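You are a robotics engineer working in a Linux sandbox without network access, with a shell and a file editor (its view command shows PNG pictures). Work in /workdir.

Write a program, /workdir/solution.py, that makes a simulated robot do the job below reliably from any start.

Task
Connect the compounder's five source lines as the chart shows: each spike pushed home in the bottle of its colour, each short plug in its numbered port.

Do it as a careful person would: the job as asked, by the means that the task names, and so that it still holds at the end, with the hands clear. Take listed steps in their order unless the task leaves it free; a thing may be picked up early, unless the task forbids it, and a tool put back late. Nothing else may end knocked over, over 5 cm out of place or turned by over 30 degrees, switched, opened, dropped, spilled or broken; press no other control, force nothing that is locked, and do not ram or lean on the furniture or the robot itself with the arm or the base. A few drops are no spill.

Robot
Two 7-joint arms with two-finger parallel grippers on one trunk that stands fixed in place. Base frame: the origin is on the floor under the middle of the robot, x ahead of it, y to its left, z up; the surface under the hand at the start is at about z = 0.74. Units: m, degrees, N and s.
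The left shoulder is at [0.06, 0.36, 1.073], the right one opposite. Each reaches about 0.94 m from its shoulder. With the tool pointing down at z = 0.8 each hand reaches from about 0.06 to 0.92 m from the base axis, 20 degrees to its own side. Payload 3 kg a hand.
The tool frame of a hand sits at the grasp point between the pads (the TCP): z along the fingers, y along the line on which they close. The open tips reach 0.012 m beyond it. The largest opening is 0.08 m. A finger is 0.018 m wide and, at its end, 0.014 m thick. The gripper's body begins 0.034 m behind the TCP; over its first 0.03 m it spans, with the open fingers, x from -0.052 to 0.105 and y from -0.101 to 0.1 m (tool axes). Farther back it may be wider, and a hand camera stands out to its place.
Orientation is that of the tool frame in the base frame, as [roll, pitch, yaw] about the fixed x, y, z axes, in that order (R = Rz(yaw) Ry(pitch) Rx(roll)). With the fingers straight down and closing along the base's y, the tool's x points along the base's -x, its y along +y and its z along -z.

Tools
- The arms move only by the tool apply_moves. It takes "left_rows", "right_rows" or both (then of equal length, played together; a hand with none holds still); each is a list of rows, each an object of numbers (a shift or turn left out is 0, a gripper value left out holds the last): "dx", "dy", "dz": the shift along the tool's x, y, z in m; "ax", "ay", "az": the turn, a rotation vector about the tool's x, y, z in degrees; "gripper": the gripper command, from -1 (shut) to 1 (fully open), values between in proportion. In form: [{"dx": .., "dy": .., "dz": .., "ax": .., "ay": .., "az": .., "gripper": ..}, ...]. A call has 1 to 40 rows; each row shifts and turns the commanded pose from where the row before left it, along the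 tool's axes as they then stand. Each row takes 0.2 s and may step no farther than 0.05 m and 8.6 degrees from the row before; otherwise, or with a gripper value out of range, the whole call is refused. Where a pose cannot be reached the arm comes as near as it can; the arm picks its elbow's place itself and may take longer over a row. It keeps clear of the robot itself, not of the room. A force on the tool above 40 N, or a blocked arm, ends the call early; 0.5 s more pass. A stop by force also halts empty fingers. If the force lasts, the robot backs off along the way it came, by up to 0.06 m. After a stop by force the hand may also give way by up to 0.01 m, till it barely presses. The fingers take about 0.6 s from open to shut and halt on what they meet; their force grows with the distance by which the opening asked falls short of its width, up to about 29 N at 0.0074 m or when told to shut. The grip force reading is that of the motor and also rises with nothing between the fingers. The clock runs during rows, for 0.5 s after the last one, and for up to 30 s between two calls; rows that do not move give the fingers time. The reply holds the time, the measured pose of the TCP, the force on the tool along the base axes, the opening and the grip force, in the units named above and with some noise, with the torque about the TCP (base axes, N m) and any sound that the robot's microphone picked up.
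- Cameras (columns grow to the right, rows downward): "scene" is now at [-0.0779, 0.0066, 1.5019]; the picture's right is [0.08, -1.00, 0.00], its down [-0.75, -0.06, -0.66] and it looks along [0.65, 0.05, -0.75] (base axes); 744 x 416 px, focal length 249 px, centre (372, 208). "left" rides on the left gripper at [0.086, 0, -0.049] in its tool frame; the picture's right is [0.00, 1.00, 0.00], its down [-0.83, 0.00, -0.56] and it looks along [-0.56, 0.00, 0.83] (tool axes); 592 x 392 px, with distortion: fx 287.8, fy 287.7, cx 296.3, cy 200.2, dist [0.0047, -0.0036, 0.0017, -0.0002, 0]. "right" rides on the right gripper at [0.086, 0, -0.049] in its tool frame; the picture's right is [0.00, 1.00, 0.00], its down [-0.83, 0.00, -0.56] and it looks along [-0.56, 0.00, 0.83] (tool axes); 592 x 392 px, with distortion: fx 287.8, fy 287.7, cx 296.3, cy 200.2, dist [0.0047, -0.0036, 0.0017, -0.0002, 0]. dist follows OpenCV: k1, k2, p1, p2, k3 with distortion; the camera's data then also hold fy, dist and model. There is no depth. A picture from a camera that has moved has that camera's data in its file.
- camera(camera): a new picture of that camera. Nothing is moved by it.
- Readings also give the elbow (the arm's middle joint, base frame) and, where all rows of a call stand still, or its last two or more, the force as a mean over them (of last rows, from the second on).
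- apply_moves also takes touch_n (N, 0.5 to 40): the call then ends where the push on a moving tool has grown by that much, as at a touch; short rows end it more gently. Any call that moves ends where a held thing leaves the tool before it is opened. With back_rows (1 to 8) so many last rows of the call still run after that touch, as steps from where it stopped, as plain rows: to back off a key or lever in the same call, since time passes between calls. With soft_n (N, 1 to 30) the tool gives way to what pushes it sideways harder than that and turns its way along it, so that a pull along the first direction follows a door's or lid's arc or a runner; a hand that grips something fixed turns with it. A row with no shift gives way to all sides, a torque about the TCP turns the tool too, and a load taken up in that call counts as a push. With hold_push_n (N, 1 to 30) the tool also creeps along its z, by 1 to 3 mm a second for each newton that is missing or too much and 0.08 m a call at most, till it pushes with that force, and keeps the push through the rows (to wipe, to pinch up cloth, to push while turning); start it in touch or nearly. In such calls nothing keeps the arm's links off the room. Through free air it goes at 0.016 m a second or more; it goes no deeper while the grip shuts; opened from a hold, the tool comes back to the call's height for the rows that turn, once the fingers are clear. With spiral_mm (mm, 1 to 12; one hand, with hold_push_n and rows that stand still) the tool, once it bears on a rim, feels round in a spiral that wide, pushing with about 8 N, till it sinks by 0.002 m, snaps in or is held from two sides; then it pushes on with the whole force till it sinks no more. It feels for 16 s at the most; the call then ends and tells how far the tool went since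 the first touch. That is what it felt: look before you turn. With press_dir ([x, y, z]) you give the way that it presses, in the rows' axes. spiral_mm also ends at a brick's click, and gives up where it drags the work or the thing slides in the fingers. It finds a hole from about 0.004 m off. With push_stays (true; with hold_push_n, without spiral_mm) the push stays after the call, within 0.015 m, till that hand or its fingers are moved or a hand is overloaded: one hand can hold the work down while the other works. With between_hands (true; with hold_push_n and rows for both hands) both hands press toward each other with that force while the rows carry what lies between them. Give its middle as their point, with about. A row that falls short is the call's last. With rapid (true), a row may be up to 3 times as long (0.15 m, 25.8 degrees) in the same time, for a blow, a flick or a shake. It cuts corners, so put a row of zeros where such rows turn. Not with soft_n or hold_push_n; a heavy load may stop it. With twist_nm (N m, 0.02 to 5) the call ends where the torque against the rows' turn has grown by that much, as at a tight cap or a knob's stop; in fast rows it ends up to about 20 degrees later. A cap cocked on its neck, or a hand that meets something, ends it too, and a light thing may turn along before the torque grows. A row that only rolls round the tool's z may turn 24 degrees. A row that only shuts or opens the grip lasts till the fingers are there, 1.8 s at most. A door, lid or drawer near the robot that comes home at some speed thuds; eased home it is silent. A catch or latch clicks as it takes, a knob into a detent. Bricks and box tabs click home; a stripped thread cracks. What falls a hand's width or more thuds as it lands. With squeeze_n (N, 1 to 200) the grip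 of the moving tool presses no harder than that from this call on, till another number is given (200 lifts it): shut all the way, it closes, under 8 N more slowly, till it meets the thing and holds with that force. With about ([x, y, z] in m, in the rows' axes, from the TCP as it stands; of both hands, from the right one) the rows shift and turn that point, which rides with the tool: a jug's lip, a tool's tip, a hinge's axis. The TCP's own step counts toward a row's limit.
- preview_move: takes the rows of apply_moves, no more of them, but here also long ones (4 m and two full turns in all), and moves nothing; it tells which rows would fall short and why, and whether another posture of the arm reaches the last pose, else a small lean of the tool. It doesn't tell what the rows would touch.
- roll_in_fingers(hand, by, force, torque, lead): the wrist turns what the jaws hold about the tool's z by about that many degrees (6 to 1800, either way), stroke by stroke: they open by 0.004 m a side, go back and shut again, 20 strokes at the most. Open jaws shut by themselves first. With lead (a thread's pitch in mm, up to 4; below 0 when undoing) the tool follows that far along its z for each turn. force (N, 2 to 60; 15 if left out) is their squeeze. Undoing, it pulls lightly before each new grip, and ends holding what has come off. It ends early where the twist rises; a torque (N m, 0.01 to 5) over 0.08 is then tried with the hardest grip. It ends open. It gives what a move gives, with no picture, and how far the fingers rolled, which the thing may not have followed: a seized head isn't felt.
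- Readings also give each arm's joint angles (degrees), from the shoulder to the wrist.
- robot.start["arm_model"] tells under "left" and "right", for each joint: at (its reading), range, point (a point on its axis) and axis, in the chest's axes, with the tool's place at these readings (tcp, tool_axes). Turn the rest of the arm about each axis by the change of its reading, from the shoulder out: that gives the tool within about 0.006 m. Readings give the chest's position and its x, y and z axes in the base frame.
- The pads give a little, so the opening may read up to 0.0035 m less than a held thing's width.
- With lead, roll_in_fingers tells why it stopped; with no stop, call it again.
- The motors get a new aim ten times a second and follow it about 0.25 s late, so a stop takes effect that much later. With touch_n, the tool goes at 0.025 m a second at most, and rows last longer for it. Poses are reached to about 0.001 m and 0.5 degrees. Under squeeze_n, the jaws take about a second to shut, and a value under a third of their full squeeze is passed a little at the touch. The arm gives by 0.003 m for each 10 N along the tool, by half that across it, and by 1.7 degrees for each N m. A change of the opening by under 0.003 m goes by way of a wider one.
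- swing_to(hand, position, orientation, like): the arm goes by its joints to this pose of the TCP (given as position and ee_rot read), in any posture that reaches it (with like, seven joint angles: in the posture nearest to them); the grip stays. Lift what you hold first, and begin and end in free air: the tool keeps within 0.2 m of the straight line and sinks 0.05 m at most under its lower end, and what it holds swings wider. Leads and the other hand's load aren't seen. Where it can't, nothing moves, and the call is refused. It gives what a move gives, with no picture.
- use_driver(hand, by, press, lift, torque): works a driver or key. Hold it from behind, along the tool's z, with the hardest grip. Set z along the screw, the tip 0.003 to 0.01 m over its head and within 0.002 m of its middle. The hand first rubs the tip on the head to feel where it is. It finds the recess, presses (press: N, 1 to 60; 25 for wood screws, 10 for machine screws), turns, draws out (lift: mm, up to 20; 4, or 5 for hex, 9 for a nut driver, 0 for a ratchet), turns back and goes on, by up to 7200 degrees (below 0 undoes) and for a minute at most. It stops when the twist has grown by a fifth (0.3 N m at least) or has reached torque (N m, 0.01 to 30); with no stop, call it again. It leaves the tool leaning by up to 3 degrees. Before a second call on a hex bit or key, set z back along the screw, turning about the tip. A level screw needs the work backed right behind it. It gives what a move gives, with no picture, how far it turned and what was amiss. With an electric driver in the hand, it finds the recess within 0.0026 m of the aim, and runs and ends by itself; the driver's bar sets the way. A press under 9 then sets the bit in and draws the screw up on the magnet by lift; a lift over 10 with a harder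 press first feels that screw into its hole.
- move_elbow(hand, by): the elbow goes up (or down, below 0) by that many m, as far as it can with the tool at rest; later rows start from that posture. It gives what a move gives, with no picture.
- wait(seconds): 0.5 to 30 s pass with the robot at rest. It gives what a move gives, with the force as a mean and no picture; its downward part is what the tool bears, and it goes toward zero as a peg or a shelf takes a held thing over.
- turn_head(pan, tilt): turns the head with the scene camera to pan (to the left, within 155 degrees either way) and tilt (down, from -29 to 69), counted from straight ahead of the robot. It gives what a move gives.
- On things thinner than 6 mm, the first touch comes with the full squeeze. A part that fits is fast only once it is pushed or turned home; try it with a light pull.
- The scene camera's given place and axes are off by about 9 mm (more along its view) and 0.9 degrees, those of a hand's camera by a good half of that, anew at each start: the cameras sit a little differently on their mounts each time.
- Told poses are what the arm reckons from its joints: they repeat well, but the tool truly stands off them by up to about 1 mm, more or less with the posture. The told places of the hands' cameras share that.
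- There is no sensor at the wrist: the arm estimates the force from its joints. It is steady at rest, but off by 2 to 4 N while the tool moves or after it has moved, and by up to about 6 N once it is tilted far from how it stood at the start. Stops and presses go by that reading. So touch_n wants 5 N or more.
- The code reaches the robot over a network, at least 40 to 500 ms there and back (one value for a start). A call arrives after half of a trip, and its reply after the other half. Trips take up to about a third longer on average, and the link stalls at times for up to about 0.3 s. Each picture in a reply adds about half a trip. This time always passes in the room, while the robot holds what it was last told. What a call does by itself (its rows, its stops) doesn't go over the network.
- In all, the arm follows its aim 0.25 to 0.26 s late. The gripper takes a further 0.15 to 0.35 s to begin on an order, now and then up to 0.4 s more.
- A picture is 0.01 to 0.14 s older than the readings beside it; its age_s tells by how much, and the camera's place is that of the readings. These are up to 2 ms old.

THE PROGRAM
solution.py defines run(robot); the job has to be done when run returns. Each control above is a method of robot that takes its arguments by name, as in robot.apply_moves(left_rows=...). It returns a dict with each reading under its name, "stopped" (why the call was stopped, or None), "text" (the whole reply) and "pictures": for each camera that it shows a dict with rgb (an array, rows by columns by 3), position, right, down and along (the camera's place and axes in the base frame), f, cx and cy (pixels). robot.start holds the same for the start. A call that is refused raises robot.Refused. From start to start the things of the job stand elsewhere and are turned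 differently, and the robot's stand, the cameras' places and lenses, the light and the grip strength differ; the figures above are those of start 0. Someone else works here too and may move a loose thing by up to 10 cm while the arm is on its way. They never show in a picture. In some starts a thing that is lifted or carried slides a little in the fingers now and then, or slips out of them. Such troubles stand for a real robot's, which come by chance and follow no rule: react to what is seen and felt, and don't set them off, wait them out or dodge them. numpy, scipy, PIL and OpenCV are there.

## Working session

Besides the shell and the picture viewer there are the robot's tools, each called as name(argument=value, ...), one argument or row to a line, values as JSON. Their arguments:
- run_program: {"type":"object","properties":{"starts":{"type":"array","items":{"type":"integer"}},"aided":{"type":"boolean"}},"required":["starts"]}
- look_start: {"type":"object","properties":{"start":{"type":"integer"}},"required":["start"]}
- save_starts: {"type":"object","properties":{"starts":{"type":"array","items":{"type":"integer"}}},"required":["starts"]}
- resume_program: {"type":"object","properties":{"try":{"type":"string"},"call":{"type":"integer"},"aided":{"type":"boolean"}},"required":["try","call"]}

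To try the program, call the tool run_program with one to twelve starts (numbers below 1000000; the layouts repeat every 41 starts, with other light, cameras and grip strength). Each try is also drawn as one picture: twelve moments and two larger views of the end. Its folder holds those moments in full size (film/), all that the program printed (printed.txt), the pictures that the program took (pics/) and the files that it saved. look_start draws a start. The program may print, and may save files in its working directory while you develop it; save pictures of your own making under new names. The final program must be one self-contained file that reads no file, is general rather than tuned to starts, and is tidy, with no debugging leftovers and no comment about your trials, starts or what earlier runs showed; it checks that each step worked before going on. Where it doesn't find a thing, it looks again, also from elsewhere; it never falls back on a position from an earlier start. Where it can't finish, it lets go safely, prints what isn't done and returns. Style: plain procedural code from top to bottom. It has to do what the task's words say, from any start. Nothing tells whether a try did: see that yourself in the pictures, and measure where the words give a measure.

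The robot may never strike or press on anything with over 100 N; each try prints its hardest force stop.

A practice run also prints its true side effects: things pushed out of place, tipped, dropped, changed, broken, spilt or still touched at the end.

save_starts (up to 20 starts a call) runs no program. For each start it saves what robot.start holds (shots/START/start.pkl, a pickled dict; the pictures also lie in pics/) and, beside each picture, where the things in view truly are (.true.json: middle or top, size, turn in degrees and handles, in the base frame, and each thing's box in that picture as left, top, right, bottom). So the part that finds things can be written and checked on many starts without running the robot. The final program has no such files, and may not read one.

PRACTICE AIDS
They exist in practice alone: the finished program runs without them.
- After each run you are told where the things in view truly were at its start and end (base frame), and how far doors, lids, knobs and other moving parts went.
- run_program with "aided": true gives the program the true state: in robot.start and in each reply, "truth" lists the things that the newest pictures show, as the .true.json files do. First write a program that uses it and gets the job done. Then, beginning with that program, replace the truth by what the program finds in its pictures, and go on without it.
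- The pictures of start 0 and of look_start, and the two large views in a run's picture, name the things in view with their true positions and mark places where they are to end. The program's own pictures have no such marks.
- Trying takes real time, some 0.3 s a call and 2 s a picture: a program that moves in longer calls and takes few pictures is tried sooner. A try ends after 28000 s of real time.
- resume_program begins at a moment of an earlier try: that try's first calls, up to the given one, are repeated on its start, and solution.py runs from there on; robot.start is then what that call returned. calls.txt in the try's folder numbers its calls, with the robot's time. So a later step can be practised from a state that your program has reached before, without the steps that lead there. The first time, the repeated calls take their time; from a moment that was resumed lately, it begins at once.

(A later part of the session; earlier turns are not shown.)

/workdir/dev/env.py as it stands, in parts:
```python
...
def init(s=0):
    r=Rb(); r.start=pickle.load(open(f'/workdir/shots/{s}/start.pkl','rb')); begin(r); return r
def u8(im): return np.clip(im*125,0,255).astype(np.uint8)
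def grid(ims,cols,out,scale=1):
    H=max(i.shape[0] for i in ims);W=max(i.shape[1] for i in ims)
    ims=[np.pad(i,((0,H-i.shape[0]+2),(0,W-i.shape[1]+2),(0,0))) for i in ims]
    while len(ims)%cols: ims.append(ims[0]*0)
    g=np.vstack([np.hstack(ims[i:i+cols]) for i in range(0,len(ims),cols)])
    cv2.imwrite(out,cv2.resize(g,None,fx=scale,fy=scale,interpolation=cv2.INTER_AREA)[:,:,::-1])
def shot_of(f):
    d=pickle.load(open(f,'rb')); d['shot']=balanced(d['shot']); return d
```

```bash
cd /workdir && cat src/c_unit.py src/z_main.py dev/dbg.py dev/e12.py dev/env.py dev/vw.py
```

```text
# ---------------------------------------------------------------- pictures

def take(camera):
    """A new picture, with its colours balanced on its greys."""
    shot = dict(state["robot"].camera(camera=camera)["pictures"][camera], camera=camera)
    return balanced(shot)


def balanced(shot):
    image = np.asarray(shot["rgb"], np.float32)
    pixels = image[::4, ::4].reshape(-1, 3)
    pixels = pixels[pixels.mean(1) > 40.0]
    grey = np.median(pixels, 0)
    for _ in range(2):
        scaled = pixels / grey
        tint = np.ptp(scaled, axis=1) / scaled.mean(1)
        grey = np.median(pixels[tint <= np.median(tint)], 0)
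    return dict(shot, image=image / grey)


def camera_pose(shot, mount=None):
    """Place and axes (right, down, along as columns) of the camera, corrected for how it sits on its mount."""
    mount = state["mount"][shot["camera"]] if mount is None else mount
    axes = np.array([shot["right"], shot["down"], shot["along"]]).T
    return np.array(shot["position"]) + axes @ mount[:3], axes @ Rotation.from_rotvec(mount[3:]).as_matrix()


def project(shot, points, mount=None):
    """Pixels (column, row) of points in the base frame."""
    place, axes = camera_pose(shot, mount)
    local = (points - place) @ axes
    depth = np.maximum(local[..., 2], 1e-3)
    x, y = np.clip(local[..., 0] / depth, -3.0, 3.0), np.clip(local[..., 1] / depth, -3.0, 3.0)
    k1, k2, p1, p2, k3 = shot.get("dist", [0.0] * 5)
    r2 = x * x + y * y
    gain = 1.0 + r2 * (k1 + r2 * (k2 + r2 * k3))
    return np.stack([shot["f"] * (x * gain + 2 * p1 * x * y + p2 * (r2 + 2 * x * x)) + shot["cx"],
                     shot.get("fy", shot["f"]) * (y * gain + p1 * (r2 + 2 * y * y) + 2 * p2 * x * y) + shot["cy"]], -1)


def sample(image, pixels, outside=0.0):
    """Values of an image at an array of pixels (rows by columns by 2)."""
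    return cv2.remap(image, pixels.astype(np.float32), None, cv2.INTER_LINEAR,
                     borderMode=cv2.BORDER_CONSTANT, borderValue=(outside,) * 4)


def chroma(image):
    """Strength and hue (degrees) of the colour of each pixel."""
    red, green, blue = np.moveaxis(image, -1, 0)
    light = image.mean(-1) + 0.15
    a, b = (red - green) * 0.866 / light, ((red + green) / 2 - blue) / light
    return np.hypot(a, b), np.degrees(np.arctan2(b, a))


def colour_maps(image):
    """For each colour of the lines, how strongly each pixel has it."""
    strength, hue = chroma(image)
    nearest = np.argmin([np.abs((hue - own + 180.0) % 360.0 - 180.0) for own in HUES.values()], 0)
    return {colour: np.where(nearest == i, strength, 0.0).astype(np.float32) for i, colour in enumerate(HUES)}


# ---------------------------------------------------------------- compounder and chart

def search_unit(shot, xs, ys, yaws):
    """The pose on this grid where a picture looks most like the compounder, and how much."""
    light = np.log(cv2.GaussianBlur(shot["image"].mean(2), (0, 0), 0.8) + 0.05)
    strength = cv2.GaussianBlur(chroma(shot["image"])[0], (0, 0), 1.5)
    gaps = np.array([-2.45, -1.5, -0.5, 0.5, 1.5, 2.45]) * PITCH
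    x, y = (grid.reshape(-1, 1) for grid in np.meshgrid(xs, ys))
    best = (-np.inf, None)
    for yaw in yaws:
        def at(image, depth, side, z):
            return sample(image, project(shot, on_unit(depth, side, z, (x, y, yaw))), -1.0)
        face = np.maximum(at(light, 0.0, gaps, PORT_Z - 0.016), at(light, 0.0, gaps, PORT_Z + 0.016))
        dark = face.mean(1)
        top = at(light, 0.014, gaps, HOUSING_Z) - face
        table = at(light, -0.02, gaps, TABLE) - face
        ends = at(light, 0.0, np.array([-1.0, 1.0]) * (UNIT_HALF_WIDTH + 0.03), PORT_Z - 0.016).min(1) - dark
        rings = (at(light, 0.0, SLOTS + 0.006, PORT_Z) + at(light, 0.0, SLOTS - 0.006, PORT_Z)).mean(1) / 2 - dark
        bottles = np.minimum(at(strength, BOTTLE_DEPTH - 0.014, SLOTS, CAP_Z - 0.006), 0.5).mean(1)
        score = (np.minimum(top, 1.5).mean(1) + np.minimum(top.min(1), 1.0) + np.minimum(table, 1.0).mean(1)
                 + np.minimum(ends, 0.7) + 2.0 * np.minimum(rings, 1.0) + 2.0 * bottles)
        i = score.argmax()
        if score[i] > best[0]:
            best = (score[i], np.array([x[i, 0], y[i, 0], yaw]))
    return best


def find_ring(shot, image, centre, across, along, radii, search):
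    """The middle of a bright ring that lies near centre in the plane of two axes, or None."""
    cell = 0.00025

    def grid(half):
        steps = np.arange(-round(half / cell), round(half / cell) + 1) * cell
        return np.meshgrid(steps, steps)
    inner, outer, rim = radii
    a, b = grid(rim + search)
    patch = sample(image, project(shot, centre + a[..., None] * across + b[..., None] * along))
    radius = np.hypot(*grid(rim))
    ring = cv2.GaussianBlur(((radius > inner) & (radius < outer)).astype(np.float32), (0, 0), 2.5)
    match = cv2.matchTemplate(patch, ring, cv2.TM_CCOEFF_NORMED)
    _, score, _, (i, j) = cv2.minMaxLoc(match)
    if score < 0.75 or not (0 < i < len(match) - 1 and 0 < j < len(match) - 1):
        return None
    return centre + (i * cell - search) * across + (j * cell - search) * along


def find_ports(shot, search):
    """Pixels of the open ports that a picture shows, by their place in the row."""
    across = toward(state["unit"][2] + 90.0)
    found = [find_ring(shot, shot["image"].mean(2), on_unit(0.0, side, PORT_Z), across, UP,
                       (0.0027, 0.01, 0.0115), search) for side in SLOTS]
    return {i: project(shot, point) for i, point in enumerate(found) if point is not None}


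def look_at(hand, target, distance, yaw, tilt):
    """Point a hand's camera at a target from that distance and take a picture."""
    offset, along = state["lens"][hand]
    fly(hand, target - tool(yaw, tilt) @ (distance * along + offset), yaw, tilt)
    return take(hand)


def read_chart(shot):
    """Colours of the chart's rows from the top down, which is from port 1 on; None if they aren't clear."""
    cell = 0.002
    x, y, _ = on_unit(0.22, 0.0, 0.0)
    side, z = np.meshgrid(np.arange(0.3, -0.3, -cell), np.arange(TABLE + 0.4, TABLE + 0.04, -cell))
    maps = colour_maps(sample(shot["image"], project(shot, on_unit(0.0, side, z, (x, y, 0.0)))))
    labels = {}
    for colour, strength in maps.items():
        block = cv2.GaussianBlur(cv2.blur(np.clip(strength - 0.1, 0.0, 0.3), (55, 13)), (0, 0), 1.5)
        if block.max() < 0.07:
            return None
        labels[colour] = np.array(np.unravel_index(block.argmax(), block.shape)) * cell
    order = sorted(labels, key=lambda colour: labels[colour][0])
    down, across = np.diff([labels[colour] for colour in order], axis=0).T
    stacked = down.min() > 0.6 * down.max() > 0.008 and np.abs(across).max() < 0.03
    return order if stacked else None


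def find_unit_and_chart():
    """Roughly place the compounder and read the chart, with the head or else with a hand's camera."""
    def views():
        yield take("scene")
        for pan in (0.0, 12.0, -12.0):
            keep(state["robot"].turn_head(pan=pan, tilt=45.0))
            yield take("scene")
        for hand in HANDS:
            yield look_at(hand, np.array([0.75, 0.05 * SIDE[hand], CAP_Z]), 0.45, 0.0, 20.0)
            park(hand)
    for shot in views():
        score, state["unit"] = search_unit(shot, np.arange(0.4, 0.85, 0.006), np.arange(-0.35, 0.35, 0.006),
                                           np.arange(-32.0, 33.0, 4.0))
        chart = read_chart(shot) if score > 4.3 else None
        if chart:
            return chart
    raise Setback("the compounder and its chart were not found")


def place_unit(shot):
    """Update the compounder's rough pose from a hand's picture. False if it doesn't show there."""
    unit = state["unit"]
    for span, steps, angle in ((0.1, 67, 6.0), (0.004, 9, 1.5)):
        shifts = np.linspace(-span, span, steps)
        score, unit = search_unit(shot, unit[0] + shifts, unit[1] + shifts, unit[2] + np.linspace(-angle, angle, 7))
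    if score > 4.0:
        state["unit"] = unit
    return score > 4.0


def fit_mount(hand, sightings):
    """Fit a camera's mount and the compounder's pose to pictures of the ports; gives the misfit in pixels."""
    def misfit(values):
        errors = [project(shot, on_unit(0.0, SLOTS[list(pixels)], PORT_Z, values[6:]), values[:6])
                  - list(pixels.values()) for shot, pixels in sightings if pixels]
        return np.concatenate([np.vstack(errors).ravel(), values[:3] / 0.015, values[3:6] / 0.025])
    fit = least_squares(misfit, np.r_[state["mount"][hand], state["unit"]], loss="soft_l1",
                        x_scale=[0.001] * 8 + [0.1])
    state["mount"][hand], state["unit"] = fit.x[:6], fit.x[6:]
    return np.sqrt(np.mean(fit.fun ** 2))


def calibrate(hand):
    """Find how a hand's camera sits, and exactly where the compounder is. Gives the pictures taken."""
    make_way(hand)
    sightings = []
    views = [(0.0, 5.0, 0.28, 0.0), (-40.0, 10.0, 0.21, 0.0), (0.0, 24.0, 0.18, 0.0), (40.0, 10.0, 0.21, 0.0),
             (0.0, 24.0, 0.2, 0.08), (-25.0, 10.0, 0.24, 0.0), (25.0, 10.0, 0.24, 0.0), (0.0, 15.0, 0.22, 0.0)]
    for turn, tilt, distance, aim_above in views:
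        shot = look_at(hand, on_unit(0.0, 0.0, PORT_Z + aim_above), distance, state["unit"][2] + turn, tilt)
        pixels = find_ports(shot, 0.018) if sightings or place_unit(shot) else {}
        if len(pixels) >= 3:
            sightings.append((shot, pixels))
            fit_mount(hand, sightings)
        if len(sightings) >= 5:
            sightings = [(shot, find_ports(shot, 0.004)) for shot, _ in sightings]
            if sum(len(pixels) for _, pixels in sightings) >= 15 and fit_mount(hand, sightings) < 1.0:
                return [shot for shot, _ in sightings]
    raise Setback(f"the {hand} camera could not be calibrated on the ports")


def read_bottles(shots):
    """Colours of the bottles from left to right, by their caps and labels."""
    side = SLOTS[:, None] + np.tile([-0.006, 0.0, 0.006], 2)
    points = on_unit(BOTTLE_DEPTH - np.repeat([0.013, 0.021], 3), side, CAP_Z - np.repeat([0.005, 0.04], 3))
    votes = sum(np.array([strength.sum(1) for strength in colour_maps(sample(shot["image"], project(shot, points)))
                         .values()]) for shot in shots)
    bottles = [list(HUES)[i] for i in votes.argmax(0)]
    if len(set(bottles)) < len(HUES):
        raise Setback("the bottles' colours could not be told apart")
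    return bottles


def begin(robot):
    start = robot.start
    state.update(robot=robot, reading=start, sounds=[], model=start["arm_model"], lens={},
                 chest=np.array(start["chest position"]), chest_axes=np.array(start["chest axes"]).T,
                 mount={camera: np.zeros(6) for camera in ("scene",) + HANDS})
    for hand in HANDS:
        position, orientation = pose(hand)
        camera = start["pictures"][hand]
        state["lens"][hand] = (orientation.T @ (camera["position"] - position), orientation.T @ camera["along"])


# ------------------------------------------------------------ development only
import pickle, time
np.set_printoptions(precision=4,suppress=True,linewidth=200)
LOG=open('log.txt','w',buffering=1); NSHOT=[0]
def log(*a): print(f"[{state['reading']['t']:.0f}]",*a,file=LOG)
def take(camera):
    r=state['robot'].camera(camera=camera); shot=dict(r['pictures'][camera],camera=camera); NSHOT[0]+=1
    state['truth']=r.get('truth')
    pickle.dump(dict(shot=shot,truth=r.get('truth'),reading={k:v for k,v in state['reading'].items() if k not in('pictures','truth')},
        unit=state.get('unit'),mount=dict(state['mount'])),open(f's{NSHOT[0]:03d}.pkl','wb'))
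    log('shot',NSHOT[0],camera)
    return balanced(shot)
def run(robot):
    begin(robot)
    for hand in HANDS: park(hand)
    chart=find_unit_and_chart(); log(chart,state['unit'])
    for hand in HANDS:
        try:
            sh=calibrate(hand); log(read_bottles(sh))
        except Setback as e: print(e)
        log(hand,state['mount'][hand],state['unit'])
        rise(hand,TRAVEL_Z)
        look_at(hand,np.array([0.70,state['unit'][1]+0.31*SIDE[hand],TABLE]),0.4,0,-18)
        look_at(hand,np.array([0.38,state['unit'][1]+0.22*SIDE[hand],TABLE]),0.4,0,-30)
import glob,pickle,sys,time
exec(''.join(open(f).read() for f in sorted(glob.glob('/workdir/src/*.py'))))
np.set_printoptions(precision=4,suppress=True,linewidth=200)
class Rb: pass
def init(s=0):
    r=Rb(); r.start=pickle.load(open(f'/workdir/shots/{s}/start.pkl','rb')); begin(r); return r
def u8(im): return np.clip(im*125,0,255).astype(np.uint8)
def grid(ims,cols,out,scale=1):
    H=max(i.shape[0] for i in ims);W=max(i.shape[1] for i in ims)
    ims=[np.pad(i,((0,H-i.shape[0]+2),(0,W-i.shape[1]+2),(0,0))) for i in ims]
    while len(ims)%cols: ims.append(ims[0]*0)
    g=np.vstack([np.hstack(ims[i:i+cols]) for i in range(0,len(ims),cols)])
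    cv2.imwrite(out,cv2.resize(g,None,fx=scale,fy=scale,interpolation=cv2.INTER_AREA)[:,:,::-1])
def shot_of(f):
    d=pickle.load(open(f,'rb')); d['shot']=balanced(d['shot']); return d
import pickle, numpy as np, cv2, sys
def load(f):
    d=pickle.load(open(f,'rb')); return list(d['r']['pictures'].values())[0]
def proj(c,P):
    X=(P-np.array(c['position']))@np.array([c['right'],c['down'],c['along']]).T
    x,y=X[...,0]/X[...,2],X[...,1]/X[...,2]
    k1,k2,p1,p2,k3=c.get('dist',[0]*5); r2=x*x+y*y; g=1+k1*r2+k2*r2*r2
    return np.stack([c['f']*(x*g+2*p1*x*y+p2*(r2+2*x*x))+c['cx'], c.get('fy',c['f'])*(y*g+p1*(r2+2*y*y)+2*p2*x*y)+c['cy']],-1)
def top(c,x0,x1,y0,y1,res=0.001,z=0.742):
    X,Y=np.meshgrid(np.arange(x1,x0,-res),np.arange(y1,y0,-res),indexing='ij')
    uv=proj(c,np.stack([X,Y,X*0+z],-1)).astype(np.float32)
    im=cv2.remap(c['rgb'],uv[...,0],uv[...,1],cv2.INTER_CUBIC)
    for x in np.arange(np.ceil(x0*20)/20,x1,0.05):
        i=int(round((x1-x)/res)); cv2.line(im,(0,i),(2000,i),(255,255,255),1); cv2.putText(im,f'{x:.2f}',(2,i-2),0,0.4,(255,255,0),1)
    for y in np.arange(np.ceil(y0*20)/20,y1,0.05):
        i=int(round((y1-y)/res)); cv2.line(im,(i,0),(i,2000),(255,255,255),1); cv2.putText(im,f'{y:.2f}',(i+2,12),0,0.4,(255,255,0),1)
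    return im
if __name__=='__main__':
    a=top(load('runs/008_start0/left1.pkl'),0.4,0.9,0.05,0.55); b=top(load('runs/008_start0/right1.pkl'),0.4,0.9,-0.5,0.0)
    cv2.imwrite('v/a.png',cv2.resize(np.hstack([a,b]),None,fx=1.4,fy=1.4)[:,:,::-1])
```

```bash
cd /workdir && for d in runs/017_start*; do echo $d; grep -v shot $d/log.txt; ls $d/*.pkl | wc -l; done; cat dev/lib1.py dev/lib2.py
```

```text
runs/017_start0
[10] ['yellow', 'green', 'red', 'purple', 'blue'] [ 0.586 -0.002 12.   ]
[25] ['red', 'yellow', 'blue', 'green', 'purple']
[25] left [ 0.0054 -0.0064  0.0103 -0.0034  0.0044 -0.0009] [ 0.5846  0.0186 10.5374]
[54] ['red', 'yellow', 'blue', 'green', 'purple']
[54] right [-0.0004 -0.0011 -0.0037 -0.0025  0.0059  0.0004] [ 0.5859  0.0176 10.342 ]
15
runs/017_start1
[7] ['yellow', 'green', 'red', 'purple', 'blue'] [ 0.568 -0.026  0.   ]
[22] ['red', 'yellow', 'blue', 'green', 'purple']
[22] left [ 0.0086 -0.0019 -0.003  -0.0029 -0.0066 -0.004 ] [ 0.5949 -0.0204 -1.5207]
[50] ['red', 'yellow', 'blue', 'green', 'purple']
[50] right [-0.0036 -0.0007  0.0021 -0.002   0.0034 -0.0059] [ 0.5946 -0.0212 -1.3182]
15
runs/017_start10
[9] ['yellow', 'green', 'red', 'purple', 'blue'] [ 0.538  0.058 -8.   ]
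[22] ['red', 'yellow', 'blue', 'green', 'purple']
[22] left [-0.0028 -0.0041  0.0064 -0.0014  0.0131  0.0033] [ 0.5515  0.0387 -6.4111]
[46] ['red', 'yellow', 'blue', 'green', 'purple']
[46] right [ 0.     -0.0022 -0.0036 -0.0032  0.0023 -0.0046] [ 0.5529  0.0384 -6.532 ]
15
runs/017_start16
[8] ['yellow', 'green', 'red', 'purple', 'blue'] [ 0.658  0.142 -4.   ]
[21] ['red', 'yellow', 'blue', 'green', 'purple']
[21] left [ 0.0076  0.0011 -0.0033  0.004  -0.0017  0.0026] [ 0.6493  0.1372 -4.3437]
[42] ['red', 'yellow', 'blue', 'green', 'purple']
[42] right [-0.0033  0.003   0.007  -0.0033  0.0034 -0.0005] [ 0.6494  0.1385 -4.4173]
15
runs/017_start17
[8] ['yellow', 'green', 'red', 'purple', 'blue'] [  0.646  -0.062 -16.   ]
[22] ['red', 'yellow', 'blue', 'green', 'purple']
[22] left [ 0.009  -0.0014  0.0061 -0.0028 -0.0114 -0.0064] [  0.6181  -0.0542 -14.6998]
[46] ['red', 'yellow', 'blue', 'green', 'purple']
[46] right [ 0.0055  0.0007  0.0075  0.0052  0.002  -0.0009] [  0.6176  -0.0521 -14.1836]
15
runs/017_start18
[7] ['yellow', 'green', 'red', 'purple', 'blue'] [ 0.568  0.136 -8.   ]
[21] ['red', 'yellow', 'blue', 'green', 'purple']
[21] left [-0.004  -0.0057 -0.0007  0.0045  0.0036 -0.0034] [ 0.5833  0.1441 -9.6414]
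[44] ['red', 'yellow', 'blue', 'green', 'purple']
[44] right [ 0.0047  0.0014 -0.0033 -0.0001 -0.      0.0024] [  0.5835   0.1439 -10.4475]
15
runs/017_start19
[8] ['yellow', 'green', 'red', 'purple', 'blue'] [ 0.634 -0.02  -4.   ]
[21] ['red', 'yellow', 'blue', 'green', 'purple']
[21] left [ 0.0026 -0.0028  0.0055 -0.0058 -0.0001  0.0048] [ 0.633  -0.0054 -5.0556]
[45] ['red', 'yellow', 'blue', 'green', 'purple']
[45] right [ 0.0007  0.0023 -0.0029 -0.0009  0.0041  0.0057] [ 0.633  -0.0063 -4.6699]
15
runs/017_start2
[8] ['yellow', 'green', 'red', 'purple', 'blue'] [0.664 0.142 0.   ]
[24] ['red', 'yellow', 'blue', 'green', 'purple']
[24] left [-0.0066 -0.0044 -0.0022 -0.0058  0.0015 -0.0166] [0.6557 0.1273 1.7016]
[53] ['red', 'yellow', 'blue', 'green', 'purple']
[53] right [ 0.0022 -0.0046 -0.0009 -0.0052 -0.0046  0.0147] [0.6543 0.1283 1.7158]
15
runs/017_start4
[6] ['yellow', 'green', 'red', 'purple', 'blue'] [ 0.61  -0.002 16.   ]
[20] ['red', 'yellow', 'blue', 'green', 'purple']
[20] left [ 0.0048 -0.0022 -0.0018 -0.0016  0.0064 -0.001 ] [ 0.6035  0.012  15.6551]
[44] ['red', 'yellow', 'blue', 'green', 'purple']
[44] right [-0.0023  0.0008  0.0013 -0.0162 -0.0003  0.001 ] [ 0.6016  0.0112 15.9532]
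15
runs/017_start5
[7] ['yellow', 'green', 'red', 'purple', 'blue'] [  0.61  -0.05 -12.  ]
[23] ['red', 'yellow', 'blue', 'green', 'purple']
[23] left [-0.002   0.0037  0.0007  0.0018  0.0057 -0.0012] [  0.6206  -0.0539 -12.522 ]
[49] ['red', 'yellow', 'blue', 'green', 'purple']
[49] right [ 0.0005 -0.0086 -0.0015 -0.0099 -0.003   0.0043] [  0.6215  -0.0534 -12.7484]
15
runs/017_start6
[9] ['yellow', 'green', 'red', 'purple', 'blue'] [0.658 0.022 8.   ]
[26] ['red', 'yellow', 'blue', 'green', 'purple']
[26] left [-0.0041 -0.0041  0.0011 -0.0059 -0.0028  0.0057] [0.6304 0.0233 7.8947]
[53] ['red', 'yellow', 'blue', 'green', 'purple']
[53] right [ 0.0044 -0.0029  0.0003 -0.0013  0.0029  0.0044] [0.6303 0.0228 8.1949]
15
runs/017_start9
[7] ['yellow', 'green', 'red', 'purple', 'blue'] [ 0.658  0.148 -4.   ]
[21] ['red', 'yellow', 'blue', 'green', 'purple']
[21] left [-0.0019 -0.0009 -0.0068 -0.0079 -0.0183 -0.0016] [ 0.6412  0.1375 -5.0361]
[46] ['red', 'yellow', 'blue', 'green', 'purple']
[46] right [-0.0028 -0.0007  0.0143 -0.0008 -0.0087  0.0093] [ 0.6394  0.1399 -5.0353]
15
import warnings; warnings.simplefilter('ignore')
O=np.array([0.586,0.0175,0]); YAW=10.4; EX,EY=head(YAW),head(YAW+90)
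def port(k): return O+(3-k)*0.057*EY+0.7709*Z
def bottle(k): return O+(3-k)*0.0568*EY+0.1239*EX+0.866*Z
def mv(hand,p,R=None,grip=None,step=0.04,ang=7.0,**kw):
    p0,R0=pose(hand); R=R0 if R is None else R
    rows=rows_to(p0,R0,np.array(p,float),R,step,ang,None if grip is None else max(-1,grip/0.04-1))
    for i in range(0,len(rows),40):
        r=S['robot'].apply_moves(**{hand+'_rows':rows[i:i+40]},**kw); S['last']=r
        if r['stopped']: break
    e=np.linalg.norm(pose(hand)[0]-p)
    if r['stopped'] or e>0.003 or extra(r): print('mv',r['t'],pose(hand)[0],round(e,4),r[hand+'_force'],extra(r))
    return r
def T(name,cams=('scene','left','right')):
    for c in cams:
        t=truth(S['robot'].camera(camera=c),name)
        if t: return t
def show(name,cams=('scene','left','right')):
    t=T(name,cams); print(name,t and (t['centre'],t.get('yaw'),t.get('tilt')))
def yawof(hand):
    R=pose(hand)[1]; return np.degrees(np.arctan2(-R[1,0],-R[0,0]))
def turn(hand,p,yaw,tilt=0,grip=None,y0=None):
    y0=yawof(hand) if y0 is None else y0; p0=pose(hand)[0]; n=int(abs(yaw-y0)//120)+1
    for i in range(1,n+1): mv(hand,p0+(np.array(p)-p0)*i/n,tool(y0+(yaw-y0)*i/n,tilt),grip=grip)
def pick(hand,c,h,back,w=0.028):
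    g=np.array([c[0],c[1],0])-back*head(h)
    turn(hand,g+0.85*Z,h,grip=w); mv(hand,g+0.765*Z)
    r=mv(hand,g+0.748*Z,step=0.003,touch_n=6)
    z=pose(hand)[0][2]; mv(hand,g+(z+0.0015)*Z)
    grip(hand,0)
def plug_in(hand,k):
    p=port(k)+0.005*Z
    mv(hand,p-0.04*EX+0.05*Z,tool(YAW,0)); mv(hand,p-0.04*EX); mv(hand,p-0.034*EX)
    S['robot'].camera(camera=hand)
    for i in range(10):
        r=step(hand,0.002*EX)
        if 'snap' in r['text'] or r[hand+'_force'][0]<-22: break
    S['robot'].camera(camera=hand)
def release(h,w=0.03):
    grip(h,w); mv(h,pose(h)[0]+0.1*Z)
def pinch(hand,c,h,w=0.024):
    g=np.array([c[0],c[1],0])
    turn(hand,g+0.88*Z,h,grip=w); mv(hand,g+0.762*Z)
    r=mv(hand,g+0.748*Z,step=0.003,touch_n=6)
    z=pose(hand)[0][2]; mv(hand,g+(z+0.0005)*Z)
    grip(hand,0)
def lay(h,far,near,n,yaw):
    # the end that hangs n below the hand lands at far; the hand comes down at near
    far=np.array(list(far)+[0]); near=np.array(list(near)+[0])
    turn(h,far+(0.74+n+0.05)*Z,yaw); S['robot'].wait(seconds=1)
    mv(h,far+(0.74+n-0.04)*Z,step=0.02)
    mv(h,near+0.80*Z,step=0.025)
def hd(t): return t['yaw']+90
def park(h): 
    s=1 if h=='left' else -1
    mv(h,pose(h)[0]*[1,1,0]+1.0*Z); turn(h,[0.4,0.5*s,1.05],0)
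def conn(col,kind,hint):
    t=T(f'{col} line {kind}'); hh=(t['yaw']+90-hint+90)%180-90+hint; print(col,kind,t['centre'],hh,t['tilt']); return t['centre'],hh
def plug_in2(h,k):
    p=port(k)+0.0067*Z
    mv(h,p-0.045*EX+0.04*Z,tool(YAW,0)); mv(h,p-0.045*EX); mv(h,p-0.029*EX)
    r=S['robot'].apply_moves(**{h+'_rows':[{}]*3},hold_push_n=18,spiral_mm=4,press_dir=[-1,0,0]); S['last']=r
    print(r['t'],(pose(h)[0]-p)@np.array([EX,EY,Z]).T,r[h+'_force'],extra(r))
    release(h)
def carry(h,far,k,yaw):
    mv(h,pose(h)[0]+0.45*Z)
    far=np.array(list(far)+[0]); d=head(yaw)
    turn(h,far+0.06*d+1.22*Z,yaw); S['robot'].wait(seconds=1)
    mv(h,far+0.06*d+1.13*Z,step=0.02)
    mv(h,port(k)-0.05*EX+0.05*Z,tool(YAW,0),step=0.025)
M=pickle.load(open('/workdir/shots/0/start.pkl','rb'))['arm_model'] if False else None
CH=np.array([0,0,1.073]); rng=np.random.default_rng(0)
def rodr(a,th):
    K=np.array([[0,-a[2],a[1]],[a[2],0,-a[0]],[-a[1],a[0],0]])
    return np.eye(3)+np.sin(th)[:,None,None]*K+(1-np.cos(th))[:,None,None]*(K@K)
def fkb(hand,Q):
    m=M[hand]; n=len(Q); R=np.tile(np.eye(3),(n,1,1)); t=np.zeros((n,3)); P=[];A=[]
    for i in range(7):
        a=np.array(m['axis'][i]); a=a/np.linalg.norm(a); p=np.array(m['point'][i])
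        P.append(R@p+t+CH); A.append(R@a)
        Ri=rodr(a,np.radians(Q[:,i]-m['at'][i])); t=t+np.einsum('nij,nj->ni',R,p-Ri@p); R=R@Ri
    return R@np.array(m['tcp'])+t+CH, R@np.array(m['tool_axes']).T, np.stack(P,1), np.stack(A,1)
def ikb(hand,p,R,Q,it=60):
    lo,hi=np.array(M[hand]['range']).T
    for _ in range(it):
        a,B,P,A=fkb(hand,Q)
        e=np.c_[p-a,0.3*Ro.from_matrix(R@B.transpose(0,2,1)).as_rotvec()]
        J=np.concatenate([np.cross(A,a[:,None]-P),0.3*A],2).transpose(0,2,1)
        dq=np.einsum('nij,ni->nj',J,np.linalg.solve(J@J.transpose(0,2,1)+1e-4*np.eye(6),e[...,None])[...,0])
        dq*=np.minimum(1,0.4/np.abs(dq).max(1,keepdims=True).clip(1e-9))
        Q=np.clip(Q+np.degrees(dq),lo,hi)
    return Q,np.linalg.norm(e,axis=1),P
def best(hand,p,R,seed,spread=25):
    lo,hi=np.array(M[hand]['range']).T
    Q,e,P=ikb(hand,p,R,np.clip(np.array(seed)+rng.normal(0,spread,(40,7)),lo,hi),30)
    mg=np.where((e<5e-4)&(P[:,3,2]>1.03),np.minimum(Q-lo,hi-Q).min(1),-1); i=np.argmax(np.minimum(mg,25)-0.03*np.abs(Q-seed).max(1)); return Q[i],mg[i]
LEVEL=[60,60,-40,95,-125,43,0]
def joints(h): return np.array(S['last'][h+'_joint angles'])
def sw(h,p,R,q1):
    q0=joints(h); p0=pose(h)[0]
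    for t in (1/3,2/3,1):
        q=q0+(q1-q0)*t; Rt=fkb(h,q[None])[1][0] if t<1 else R; pt=p0+(p-p0)*t
        q=ikb(h,pt,Rt,q[None])[0][0]; swing(h,pt,Rt,q)
def spike_in(h,k,b,off):
    R=tool(YAW+off,90,True); d=head(YAW+off); B=bottle(b)-0.0062*d
    mid=(port(k)+bottle(b))/2*[1,1,0]-0.18*EX+0.96*Z
    mv(h,pose(h)[0]+0.05*Z); turn(h,mid,YAW)
    q,mg=best(h,B+0.03*Z,R,LEVEL); print('level',q,mg)
    q=ikb(h,mid,R,q[None])[0][0]; sw(h,mid,R,q)
    mv(h,B-0.05*d+0.075*Z,R,step=0.02); print(S['last'][h+'_force']); mv(h,B+0.06*Z,R,step=0.02); print(S['last'][h+'_force'],joints(h)); mv(h,B+0.04*Z,R,step=0.01)
    S['robot'].camera(camera=h); S['robot'].camera(camera='scene')
    r=S['robot'].apply_moves(**{h+'_rows':[{}]*3},hold_push_n=18,spiral_mm=4,press_dir=[-1,0,0]); S['last']=r
    print(r['t'],(pose(h)[0]-B)@np.array([EX,EY,Z]).T,r[h+'_force'],extra(r))
    grip(h,0.03); mv(h,pose(h)[0]-0.03*d,step=0.015); mv(h,pose(h)[0]-0.1*d+0.08*Z,step=0.02)
    p=pose(h)[0]-0.1*d+0.08*Z; mv(h,p); q,mg=best(h,p,tool(YAW,0),[20,0,10,120,0,50,30]); swing(h,p,tool(YAW,0),q)
M={'left': {'at': [6.79, 2.53, 4.73, 121.94, -0.21, 55.68, 11.73], 'range': [[-164.0, 164.0], [-99.0, 99.0], [-164.0, 164.0], [6.0, 174.0], [-164.0, 164.0], [-33.0, 179.0], [-209.0, 119.0]], 'point': [[0.06, 0.36, 0.0], [0.06, 0.36, 0.0], [0.0738, 0.3584, 0.3157], [0.1546, 0.3419, 0.3121], [0.5105, 0.2688, 0.1628], [0.5105, 0.2688, 0.1628], [0.5964, 0.251, 0.0556]], 'axis': [[0.0, 0.0, -1.0], [0.1183, 0.993, 0.0], [-0.0438, 0.0052, -0.999], [0.1997, 0.9798, -0.0036], [-0.8075, 0.1667, 0.5658], [0.2017, 0.9794, -0.0007], [0.0024, 0.0002, 1.0]], 'slides': [False, False, False, False, False, False, False], 'tcp': [0.5962, 0.251, -0.0444], 'tool_axes': [[-1.0, -0.0015, 0.0024], [-0.0015, 1.0, -0.0002], [-0.0024, -0.0002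, -1.0]]}, 'right': {'at': [11.13, -0.89, 4.24, 124.2, 0.08, 56.67, 15.31], 'range': [[-164.0, 164.0], [-99.0, 99.0], [-164.0, 164.0], [6.0, 174.0], [-164.0, 164.0], [-33.0, 179.0], [-209.0, 119.0]], 'point': [[0.06, -0.36, 0.0], [0.06, -0.36, 0.0], [0.0552, -0.3609, 0.316], [0.1347, -0.3391, 0.3172], [0.4879, -0.2422, 0.1753], [0.4879, -0.2422, 0.1753], [0.5728, -0.2189, 0.0683]], 'axis': [[0.0, 0.0, 1.0], [-0.193, 0.9812, 0.0], [-0.0152, -0.003, 0.9999], [-0.2651, 0.9642, -0.0011], [0.8059, 0.2209, -0.5493], [-0.2643, 0.9644, 0.0001], [0.0002, 0.0001, -1.0]], 'slides': [False, False, False, False, False, False, False], 'tcp': [0.5728, -0.2189, -0.0317], 'tool_axes': [[-1.0, -0.0004, -0.0002], [-0.0004, 1.0, 0.0001], [0.0002, 0.0001, -1.0]]}}
```

```bash
cd /workdir && python - <<'E'
exec(open('dev/env.py').read())
init(0)
import os
ims=[]
for s in (0,1,2):
    fs=sorted(glob.glob(f'runs/017_start{s}/s*.pkl'))
    print(len(fs))
    for i in (6,7,13,14):
        d=shot_of(fs[i]); ims.append(u8(d['shot']['image']))
grid(ims,4,'v/a.png',0.8)
d=shot_of(fs[6]); 
for t in d['truth']: print(t)
E
```

```text
15
15
15
{'name': 'red source line', 'centre': [0.776, -0.177, 0.743], 'corners': [[0.691, -0.163, 0.742], [0.691, -0.195, 0.742], [0.879, -0.2, 0.746], [0.874, -0.156, 0.747]], 'top_z': 0.747}
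{'name': 'red line spike', 'centre': [0.906, -0.156, 0.747], 'size': [0.017, 0.015, 0.052], 'yaw': -91.0, 'tilt': 90, 'foot_top_z': [0.74, 0.755]}
{'name': 'red line plug', 'centre': [0.903, -0.2, 0.746], 'size': [0.015, 0.013, 0.035], 'yaw': -91.0, 'tilt': 90, 'foot_top_z': [0.74, 0.753]}
{'name': 'yellow source line', 'centre': [0.63, 0.45, 0.744], 'corners': [[0.542, 0.449, 0.742], [0.55, 0.418, 0.742], [0.732, 0.454, 0.746], [0.725, 0.487, 0.747]], 'top_z': 0.747}
{'name': 'yellow line spike', 'centre': [0.756, 0.493, 0.747], 'size': [0.017, 0.015, 0.052], 'yaw': -79.0, 'tilt': 90, 'foot_top_z': [0.74, 0.755]}
{'name': 'yellow line plug', 'centre': [0.755, 0.46, 0.746], 'size': [0.015, 0.013, 0.035], 'yaw': -76.0, 'tilt': 90, 'foot_top_z': [0.74, 0.753]}
{'name': 'blue source line', 'centre': [0.736, -0.353, 0.743], 'corners': [[0.655, -0.369, 0.742], [0.668, -0.402, 0.742], [0.839, -0.33, 0.746], [0.815, -0.292, 0.747]], 'top_z': 0.747}
{'name': 'blue line spike', 'centre': [0.844, -0.279, 0.747], 'size': [0.017, 0.015, 0.052], 'yaw': -65.0, 'tilt': 90, 'foot_top_z': [0.74, 0.755]}
{'name': 'blue line plug', 'centre': [0.86, -0.32, 0.746], 'size': [0.015, 0.013, 0.035], 'yaw': -65.0, 'tilt': 90, 'foot_top_z': [0.74, 0.753]}
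{'name': 'green source line', 'centre': [0.626, -0.128, 0.743], 'corners': [[0.542, -0.138, 0.742], [0.55, -0.168, 0.742], [0.732, -0.12, 0.746], [0.714, -0.08, 0.747]], 'top_z': 0.747}
{'name': 'green line spike', 'centre': [0.745, -0.071, 0.747], 'size': [0.017, 0.015, 0.052], 'yaw': -74.0, 'tilt': 90, 'foot_top_z': [0.74, 0.755]}
{'name': 'green line plug', 'centre': [0.754, -0.114, 0.746], 'size': [0.015, 0.013, 0.035], 'yaw': -74.0, 'tilt': 90, 'foot_top_z': [0.74, 0.753]}
{'name': 'purple source line', 'centre': [0.671, 0.385, 0.744], 'corners': [[0.585, 0.393, 0.748], [0.766, 0.335, 0.746], [0.769, 0.38, 0.747], [0.592, 0.424, 0.746]], 'top_z': 0.748}
{'name': 'purple line spike', 'centre': [0.799, 0.372, 0.747], 'size': [0.017, 0.015, 0.052], 'yaw': -105.0, 'tilt': 90, 'foot_top_z': [0.74, 0.755]}
{'name': 'purple line plug', 'centre': [0.789, 0.329, 0.746], 'size': [0.015, 0.013, 0.035], 'yaw': -105.0, 'tilt': 90, 'foot_top_z': [0.74, 0.753]}
{'name': 'carrying knob', 'centre': [0.76, 0.56, 0.773], 'size': [0.03, 0.03, 0.066], 'yaw': 90.0, 'tilt': 0, 'foot_top_z': [0.74, 0.806]}
```

View /workdir/v/a.png

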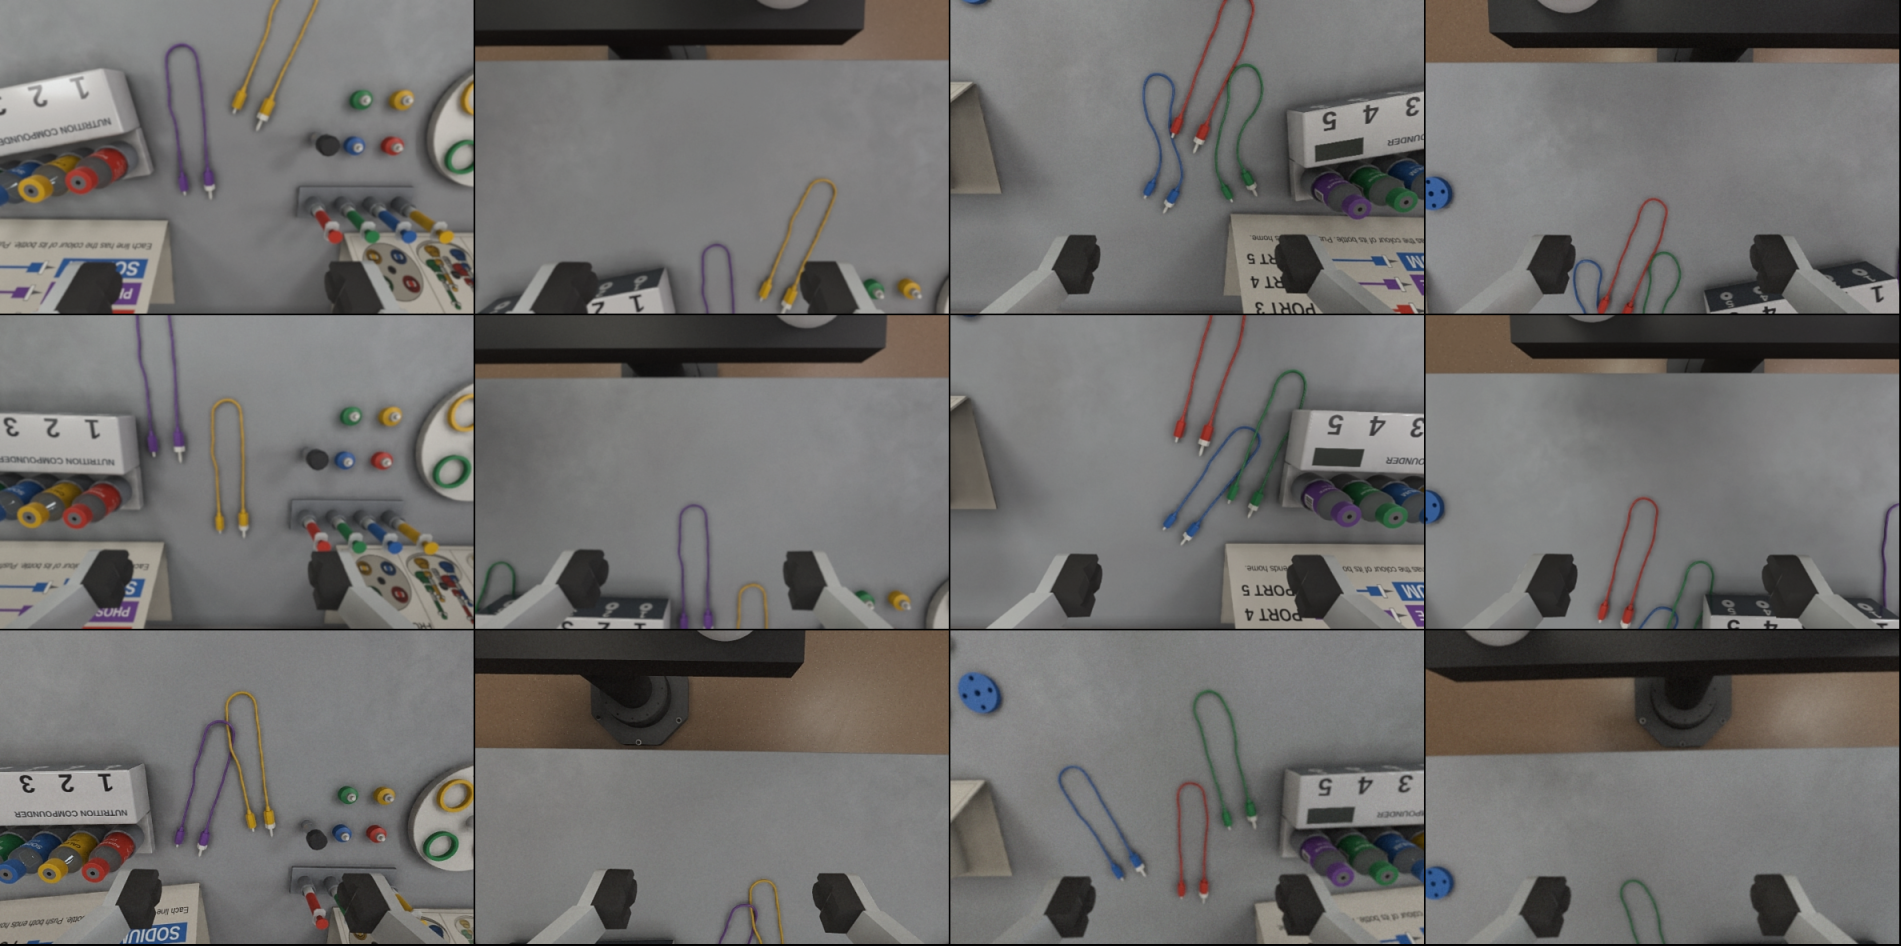

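```bash
cd /workdir && tail -n 30 dev/e6.py dev/e7.py dev/e8.py dev/e9.py dev/e10.py dev/e11.py; ls runs; ls runs/015_start0 runs/015_start0/pics | head -60
```

```text
==> dev/e6.py <==
def move2(L,Rr,step=0.045,ang=8.0):
    ps={h:pose(h) for h in('left','right')}; T=dict(left=L,right=Rr)
    n=max(len(rows_to(*ps[h],np.array(T[h][0],float),T[h][1],step,ang)) for h in T)
    rows={}
    for h in T:
        p0,R0=ps[h]; p1=np.array(T[h][0],float); R1=T[h][1]
        rv=Ro.from_matrix(R0.T@R1).as_rotvec(degrees=True); R=R0.copy(); dR=Ro.from_rotvec(rv/n,degrees=True).as_matrix(); out=[]
        for i in range(n):
            d=R.T@(p1-p0)/n; out.append({k:float(v) for k,v in dict(dx=d[0],dy=d[1],dz=d[2],ax=rv[0]/n,ay=rv[1]/n,az=rv[2]/n).items()}); R=R@dR
        rows[h+'_rows']=out
    r=S['robot'].apply_moves(**rows); S['last']=r
    print(r['t'],[(np.round(np.array(r[h+'_position'])-T[h][0],4),r[h+'_joint angles']) for h in T],r['stopped'])
def run(robot):
    import time
    S['robot']=robot; S['last']=robot.start; print('wall',time.time())
    move2(([0.47,0.34,1.02],tool(-20,0)),([0.47,-0.30,1.02],tool(20,0)))
    c=None
    for cam in('scene','left','right'):
        r=snap(cam,cam+'0'); c=c or truth(r,'nutrition compounder')
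    if c is None: print('none'); c=dict(centre=[0.69,0.03,0.77],yaw=-90)
    yaw=c['yaw']+90; ex,ey=head(yaw),head(yaw+90); o=np.array(c['centre'])*[1,1,0]-0.08*ex
    w=o+0.02*head(0)
    move2((w+[0.08,0.30,1.06],tool(0,-25)),(w+[0.08,-0.33,1.06],tool(0,-25)))
    snap('left','left1'); snap('right','right1')
    move2((o-0.11*ex+0.14*ey+0.95*Z,tool(yaw-30,5)),(w+[-0.1,-0.45,1.03],tool(10,-10)))
    snap('left','left2'); snap('right','right2')
    move2((w+[-0.1,0.42,1.03],tool(-10,-10)),(o-0.11*ex-0.14*ey+0.95*Z,tool(yaw+30,5)))
    snap('left','left3'); snap('right','right3')
    print('wall',time.time())

==> dev/e7.py <==
def run(robot):
    S['robot']=robot; S['last']=robot.start
    mv('right',[0.4,-0.45,1.05])
    h='left'
    pick(h,[0.605,0.335],-23,0.008)
    r=robot.camera(camera=h); inhand(r,h,'yellow line plug')
    mv(h,pose(h)[0]+0.1*Z); r=robot.camera(camera=h); inhand(r,h,'yellow line plug')
    mv(h,[0.50,0.42,1.27],tool(-40,0)); show('yellow line spike'); robot.camera(camera=h)
    robot.wait(seconds=2); show('yellow line spike')
    mv(h,[0.46,0.48,1.27],tool(-70,0)); show('yellow line spike')
    mv(h,[0.47,0.45,1.17]); show('yellow line spike')
    mv(h,[0.50,0.15,0.83],tool(-10,0)); show('yellow line spike')
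    r=robot.camera(camera=h); inhand(r,h,'yellow line plug')
    plug_in(h,1)
    show('yellow line plug')

==> dev/e8.py <==
def run(robot):
    S['robot']=robot; S['last']=robot.wait(seconds=0.5)
    h='left'
    p=port(1)+0.0065*Z
    mv(h,p-0.03*EX,tool(YAW,0))
    for i in range(10):
        r=step(h,0.002*EX)
        if 'snap' in r['text'] or r[h+'_force'][0]<-18: break
    r=robot.camera(camera='scene'); inhand(r,h,'yellow line plug')
    for i in range(2): r=step(h,0.001*EX)
    r=robot.camera(camera='scene'); inhand(r,h,'yellow line plug')
    for i in range(14):
        r=step(h,-0.0015*EX)
    # 2.5 mm off, with the spiral
    mv(h,p-0.028*EX+0.002*EY+0.0015*Z,tool(YAW,0))
    r=robot.apply_moves(left_rows=[{}]*3,hold_push_n=18,spiral_mm=4,press_dir=[-1,0,0]); S['last']=r
    print(r['t'],r['left_position'],r['left_force'],extra(r))
    r=robot.camera(camera='scene'); inhand(r,h,'yellow line plug')

==> dev/e9.py <==
def run(robot):
    S['robot']=robot; S['last']=robot.wait(seconds=0.5)
    h='left'
    release(h)
    pinch(h,[0.523,0.252],-90); robot.camera(camera=h)
    mv(h,[0.55,0.252,0.85]); mv(h,[0.62,0.26,1.06]); robot.camera(camera=h)
    show('purple line plug'); show('purple line spike')
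    lay(h,[0.42,-0.12],[0.40,0.09],0.23,0)
    mv(h,[0.40,0.10,0.756]); robot.camera(camera=h); release(h)
    mv(h,[0.42,0.0,1.0],tool(0,-20)); robot.camera(camera=h)
    show('purple line plug'); show('purple line spike')

==> dev/e10.py <==
def run(robot):
    S['robot']=robot; S['last']=robot.wait(seconds=0.5)
    park('left'); h='right'
    c,y=conn('purple','plug',-80); pick(h,c,y,0.007); carry(h,[0.33,-0.34],4,50); plug_in2(h,4)
    pinch(h,[0.575,-0.284],-20); mv(h,pose(h)[0]+0.42*Z)
    lay(h,[0.31,0.25],[0.42,-0.03],0.36,-45); mv(h,[0.42,-0.04,0.756]); release(h)
    mv(h,[0.35,-0.35,1.05]); c,y=conn('red','plug',-45); pick(h,c,y,0.007); mv(h,pose(h)[0]+0.06*Z); plug_in2(h,3)
    mv(h,[0.45,-0.35,1.05]); c,y=conn('blue','plug',-28); pick(h,c,y,0.007); carry(h,[0.50,-0.48],5,80); plug_in2(h,5)
    pinch(h,[0.551,-0.205],90); mv(h,[0.55,-0.22,0.85]); mv(h,[0.58,-0.25,1.06])
    lay(h,[0.62,-0.32],[0.60,-0.5],0.23,0); mv(h,[0.60,-0.51,0.756]); release(h)
    mv(h,[0.45,-0.45,1.05],tool(0,0)); c,y=conn('green','plug',90); pick(h,c,y,0.007); carry(h,[0.38,0.33],2,-50); plug_in2(h,2)
    mv(h,[0.4,0.0,1.1],tool(0,-20)); robot.camera(camera=h); park(h); r=robot.camera(camera='scene')
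    for t in r['truth']: print(t['name'],t['centre'],t.get('yaw'),t.get('tilt'))

==> dev/e11.py <==
def run(robot):
    S['robot']=robot; S['last']=robot.wait(seconds=0.5)
    h='left'; mv(h,[0.52,0.0,1.06],tool(10,-10)); robot.camera(camera=h)
    pick(h,[0.456,0.419],73,0.013); spike_in(h,1,2,3)
    mv(h,[0.52,0.05,1.06],tool(10,-10)); robot.camera(camera=h)
    park(h); h='right'
    pick(h,[0.324,0.266],106,0.013); spike_in(h,3,1,0)
    mv(h,[0.52,0.05,1.06],tool(10,-10)); robot.camera(camera=h)
    mv(h,[0.45,0.0,0.93],tool(10,15)); robot.camera(camera=h)
    park(h)
    r=robot.camera(camera='scene')
    for t in r['truth']: print(t['name'],t['centre'],t.get('yaw'),t.get('tilt'))
002_start1
003_start0
004_start0
005_start0
006_start0
007_start0
008_start0
008_start1
008_start11
008_start16
008_start17
008_start19
008_start2
008_start4
008_start5
008_start7
008_start8
008_start9
009_start0
010_start0
011_start0
012_start0
013_start0
014_start0
015_start0
016_start0
016_start2
016_start5
016_start9
017_start0
017_start1
017_start10
017_start16
017_start17
017_start18
017_start19
017_start2
017_start4
017_start5
017_start6
017_start9
runs/015_start0:
calls.txt
film
film.png
pics
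printed.txt
solution.py

runs/015_start0/pics:
304_scene.json
304_scene.png
307_left.json
307_left.png
322_left.json
322_left.png
323_scene.json
323_scene.png
331_left.json
331_left.png
348_right.json
348_right.png
349_scene.json
349_scene.png
357_right.json
357_right.png
359_right.json
359_right.png
362_scene.json
362_scene.png
```

```bash
cd /workdir && python - <<'E'
exec(open('dev/env.py').read())
init(0)
ims=[]
for s in (4,5,6,9,10,16,17,18,19):
    fs=sorted(glob.glob(f'runs/017_start{s}/s*.pkl'))
    for i in (6,13):
        d=shot_of(fs[i]); ims.append(u8(d['shot']['image']))
grid(ims,4,'v/a.png',0.75)
E
```

```text
(no output)
```

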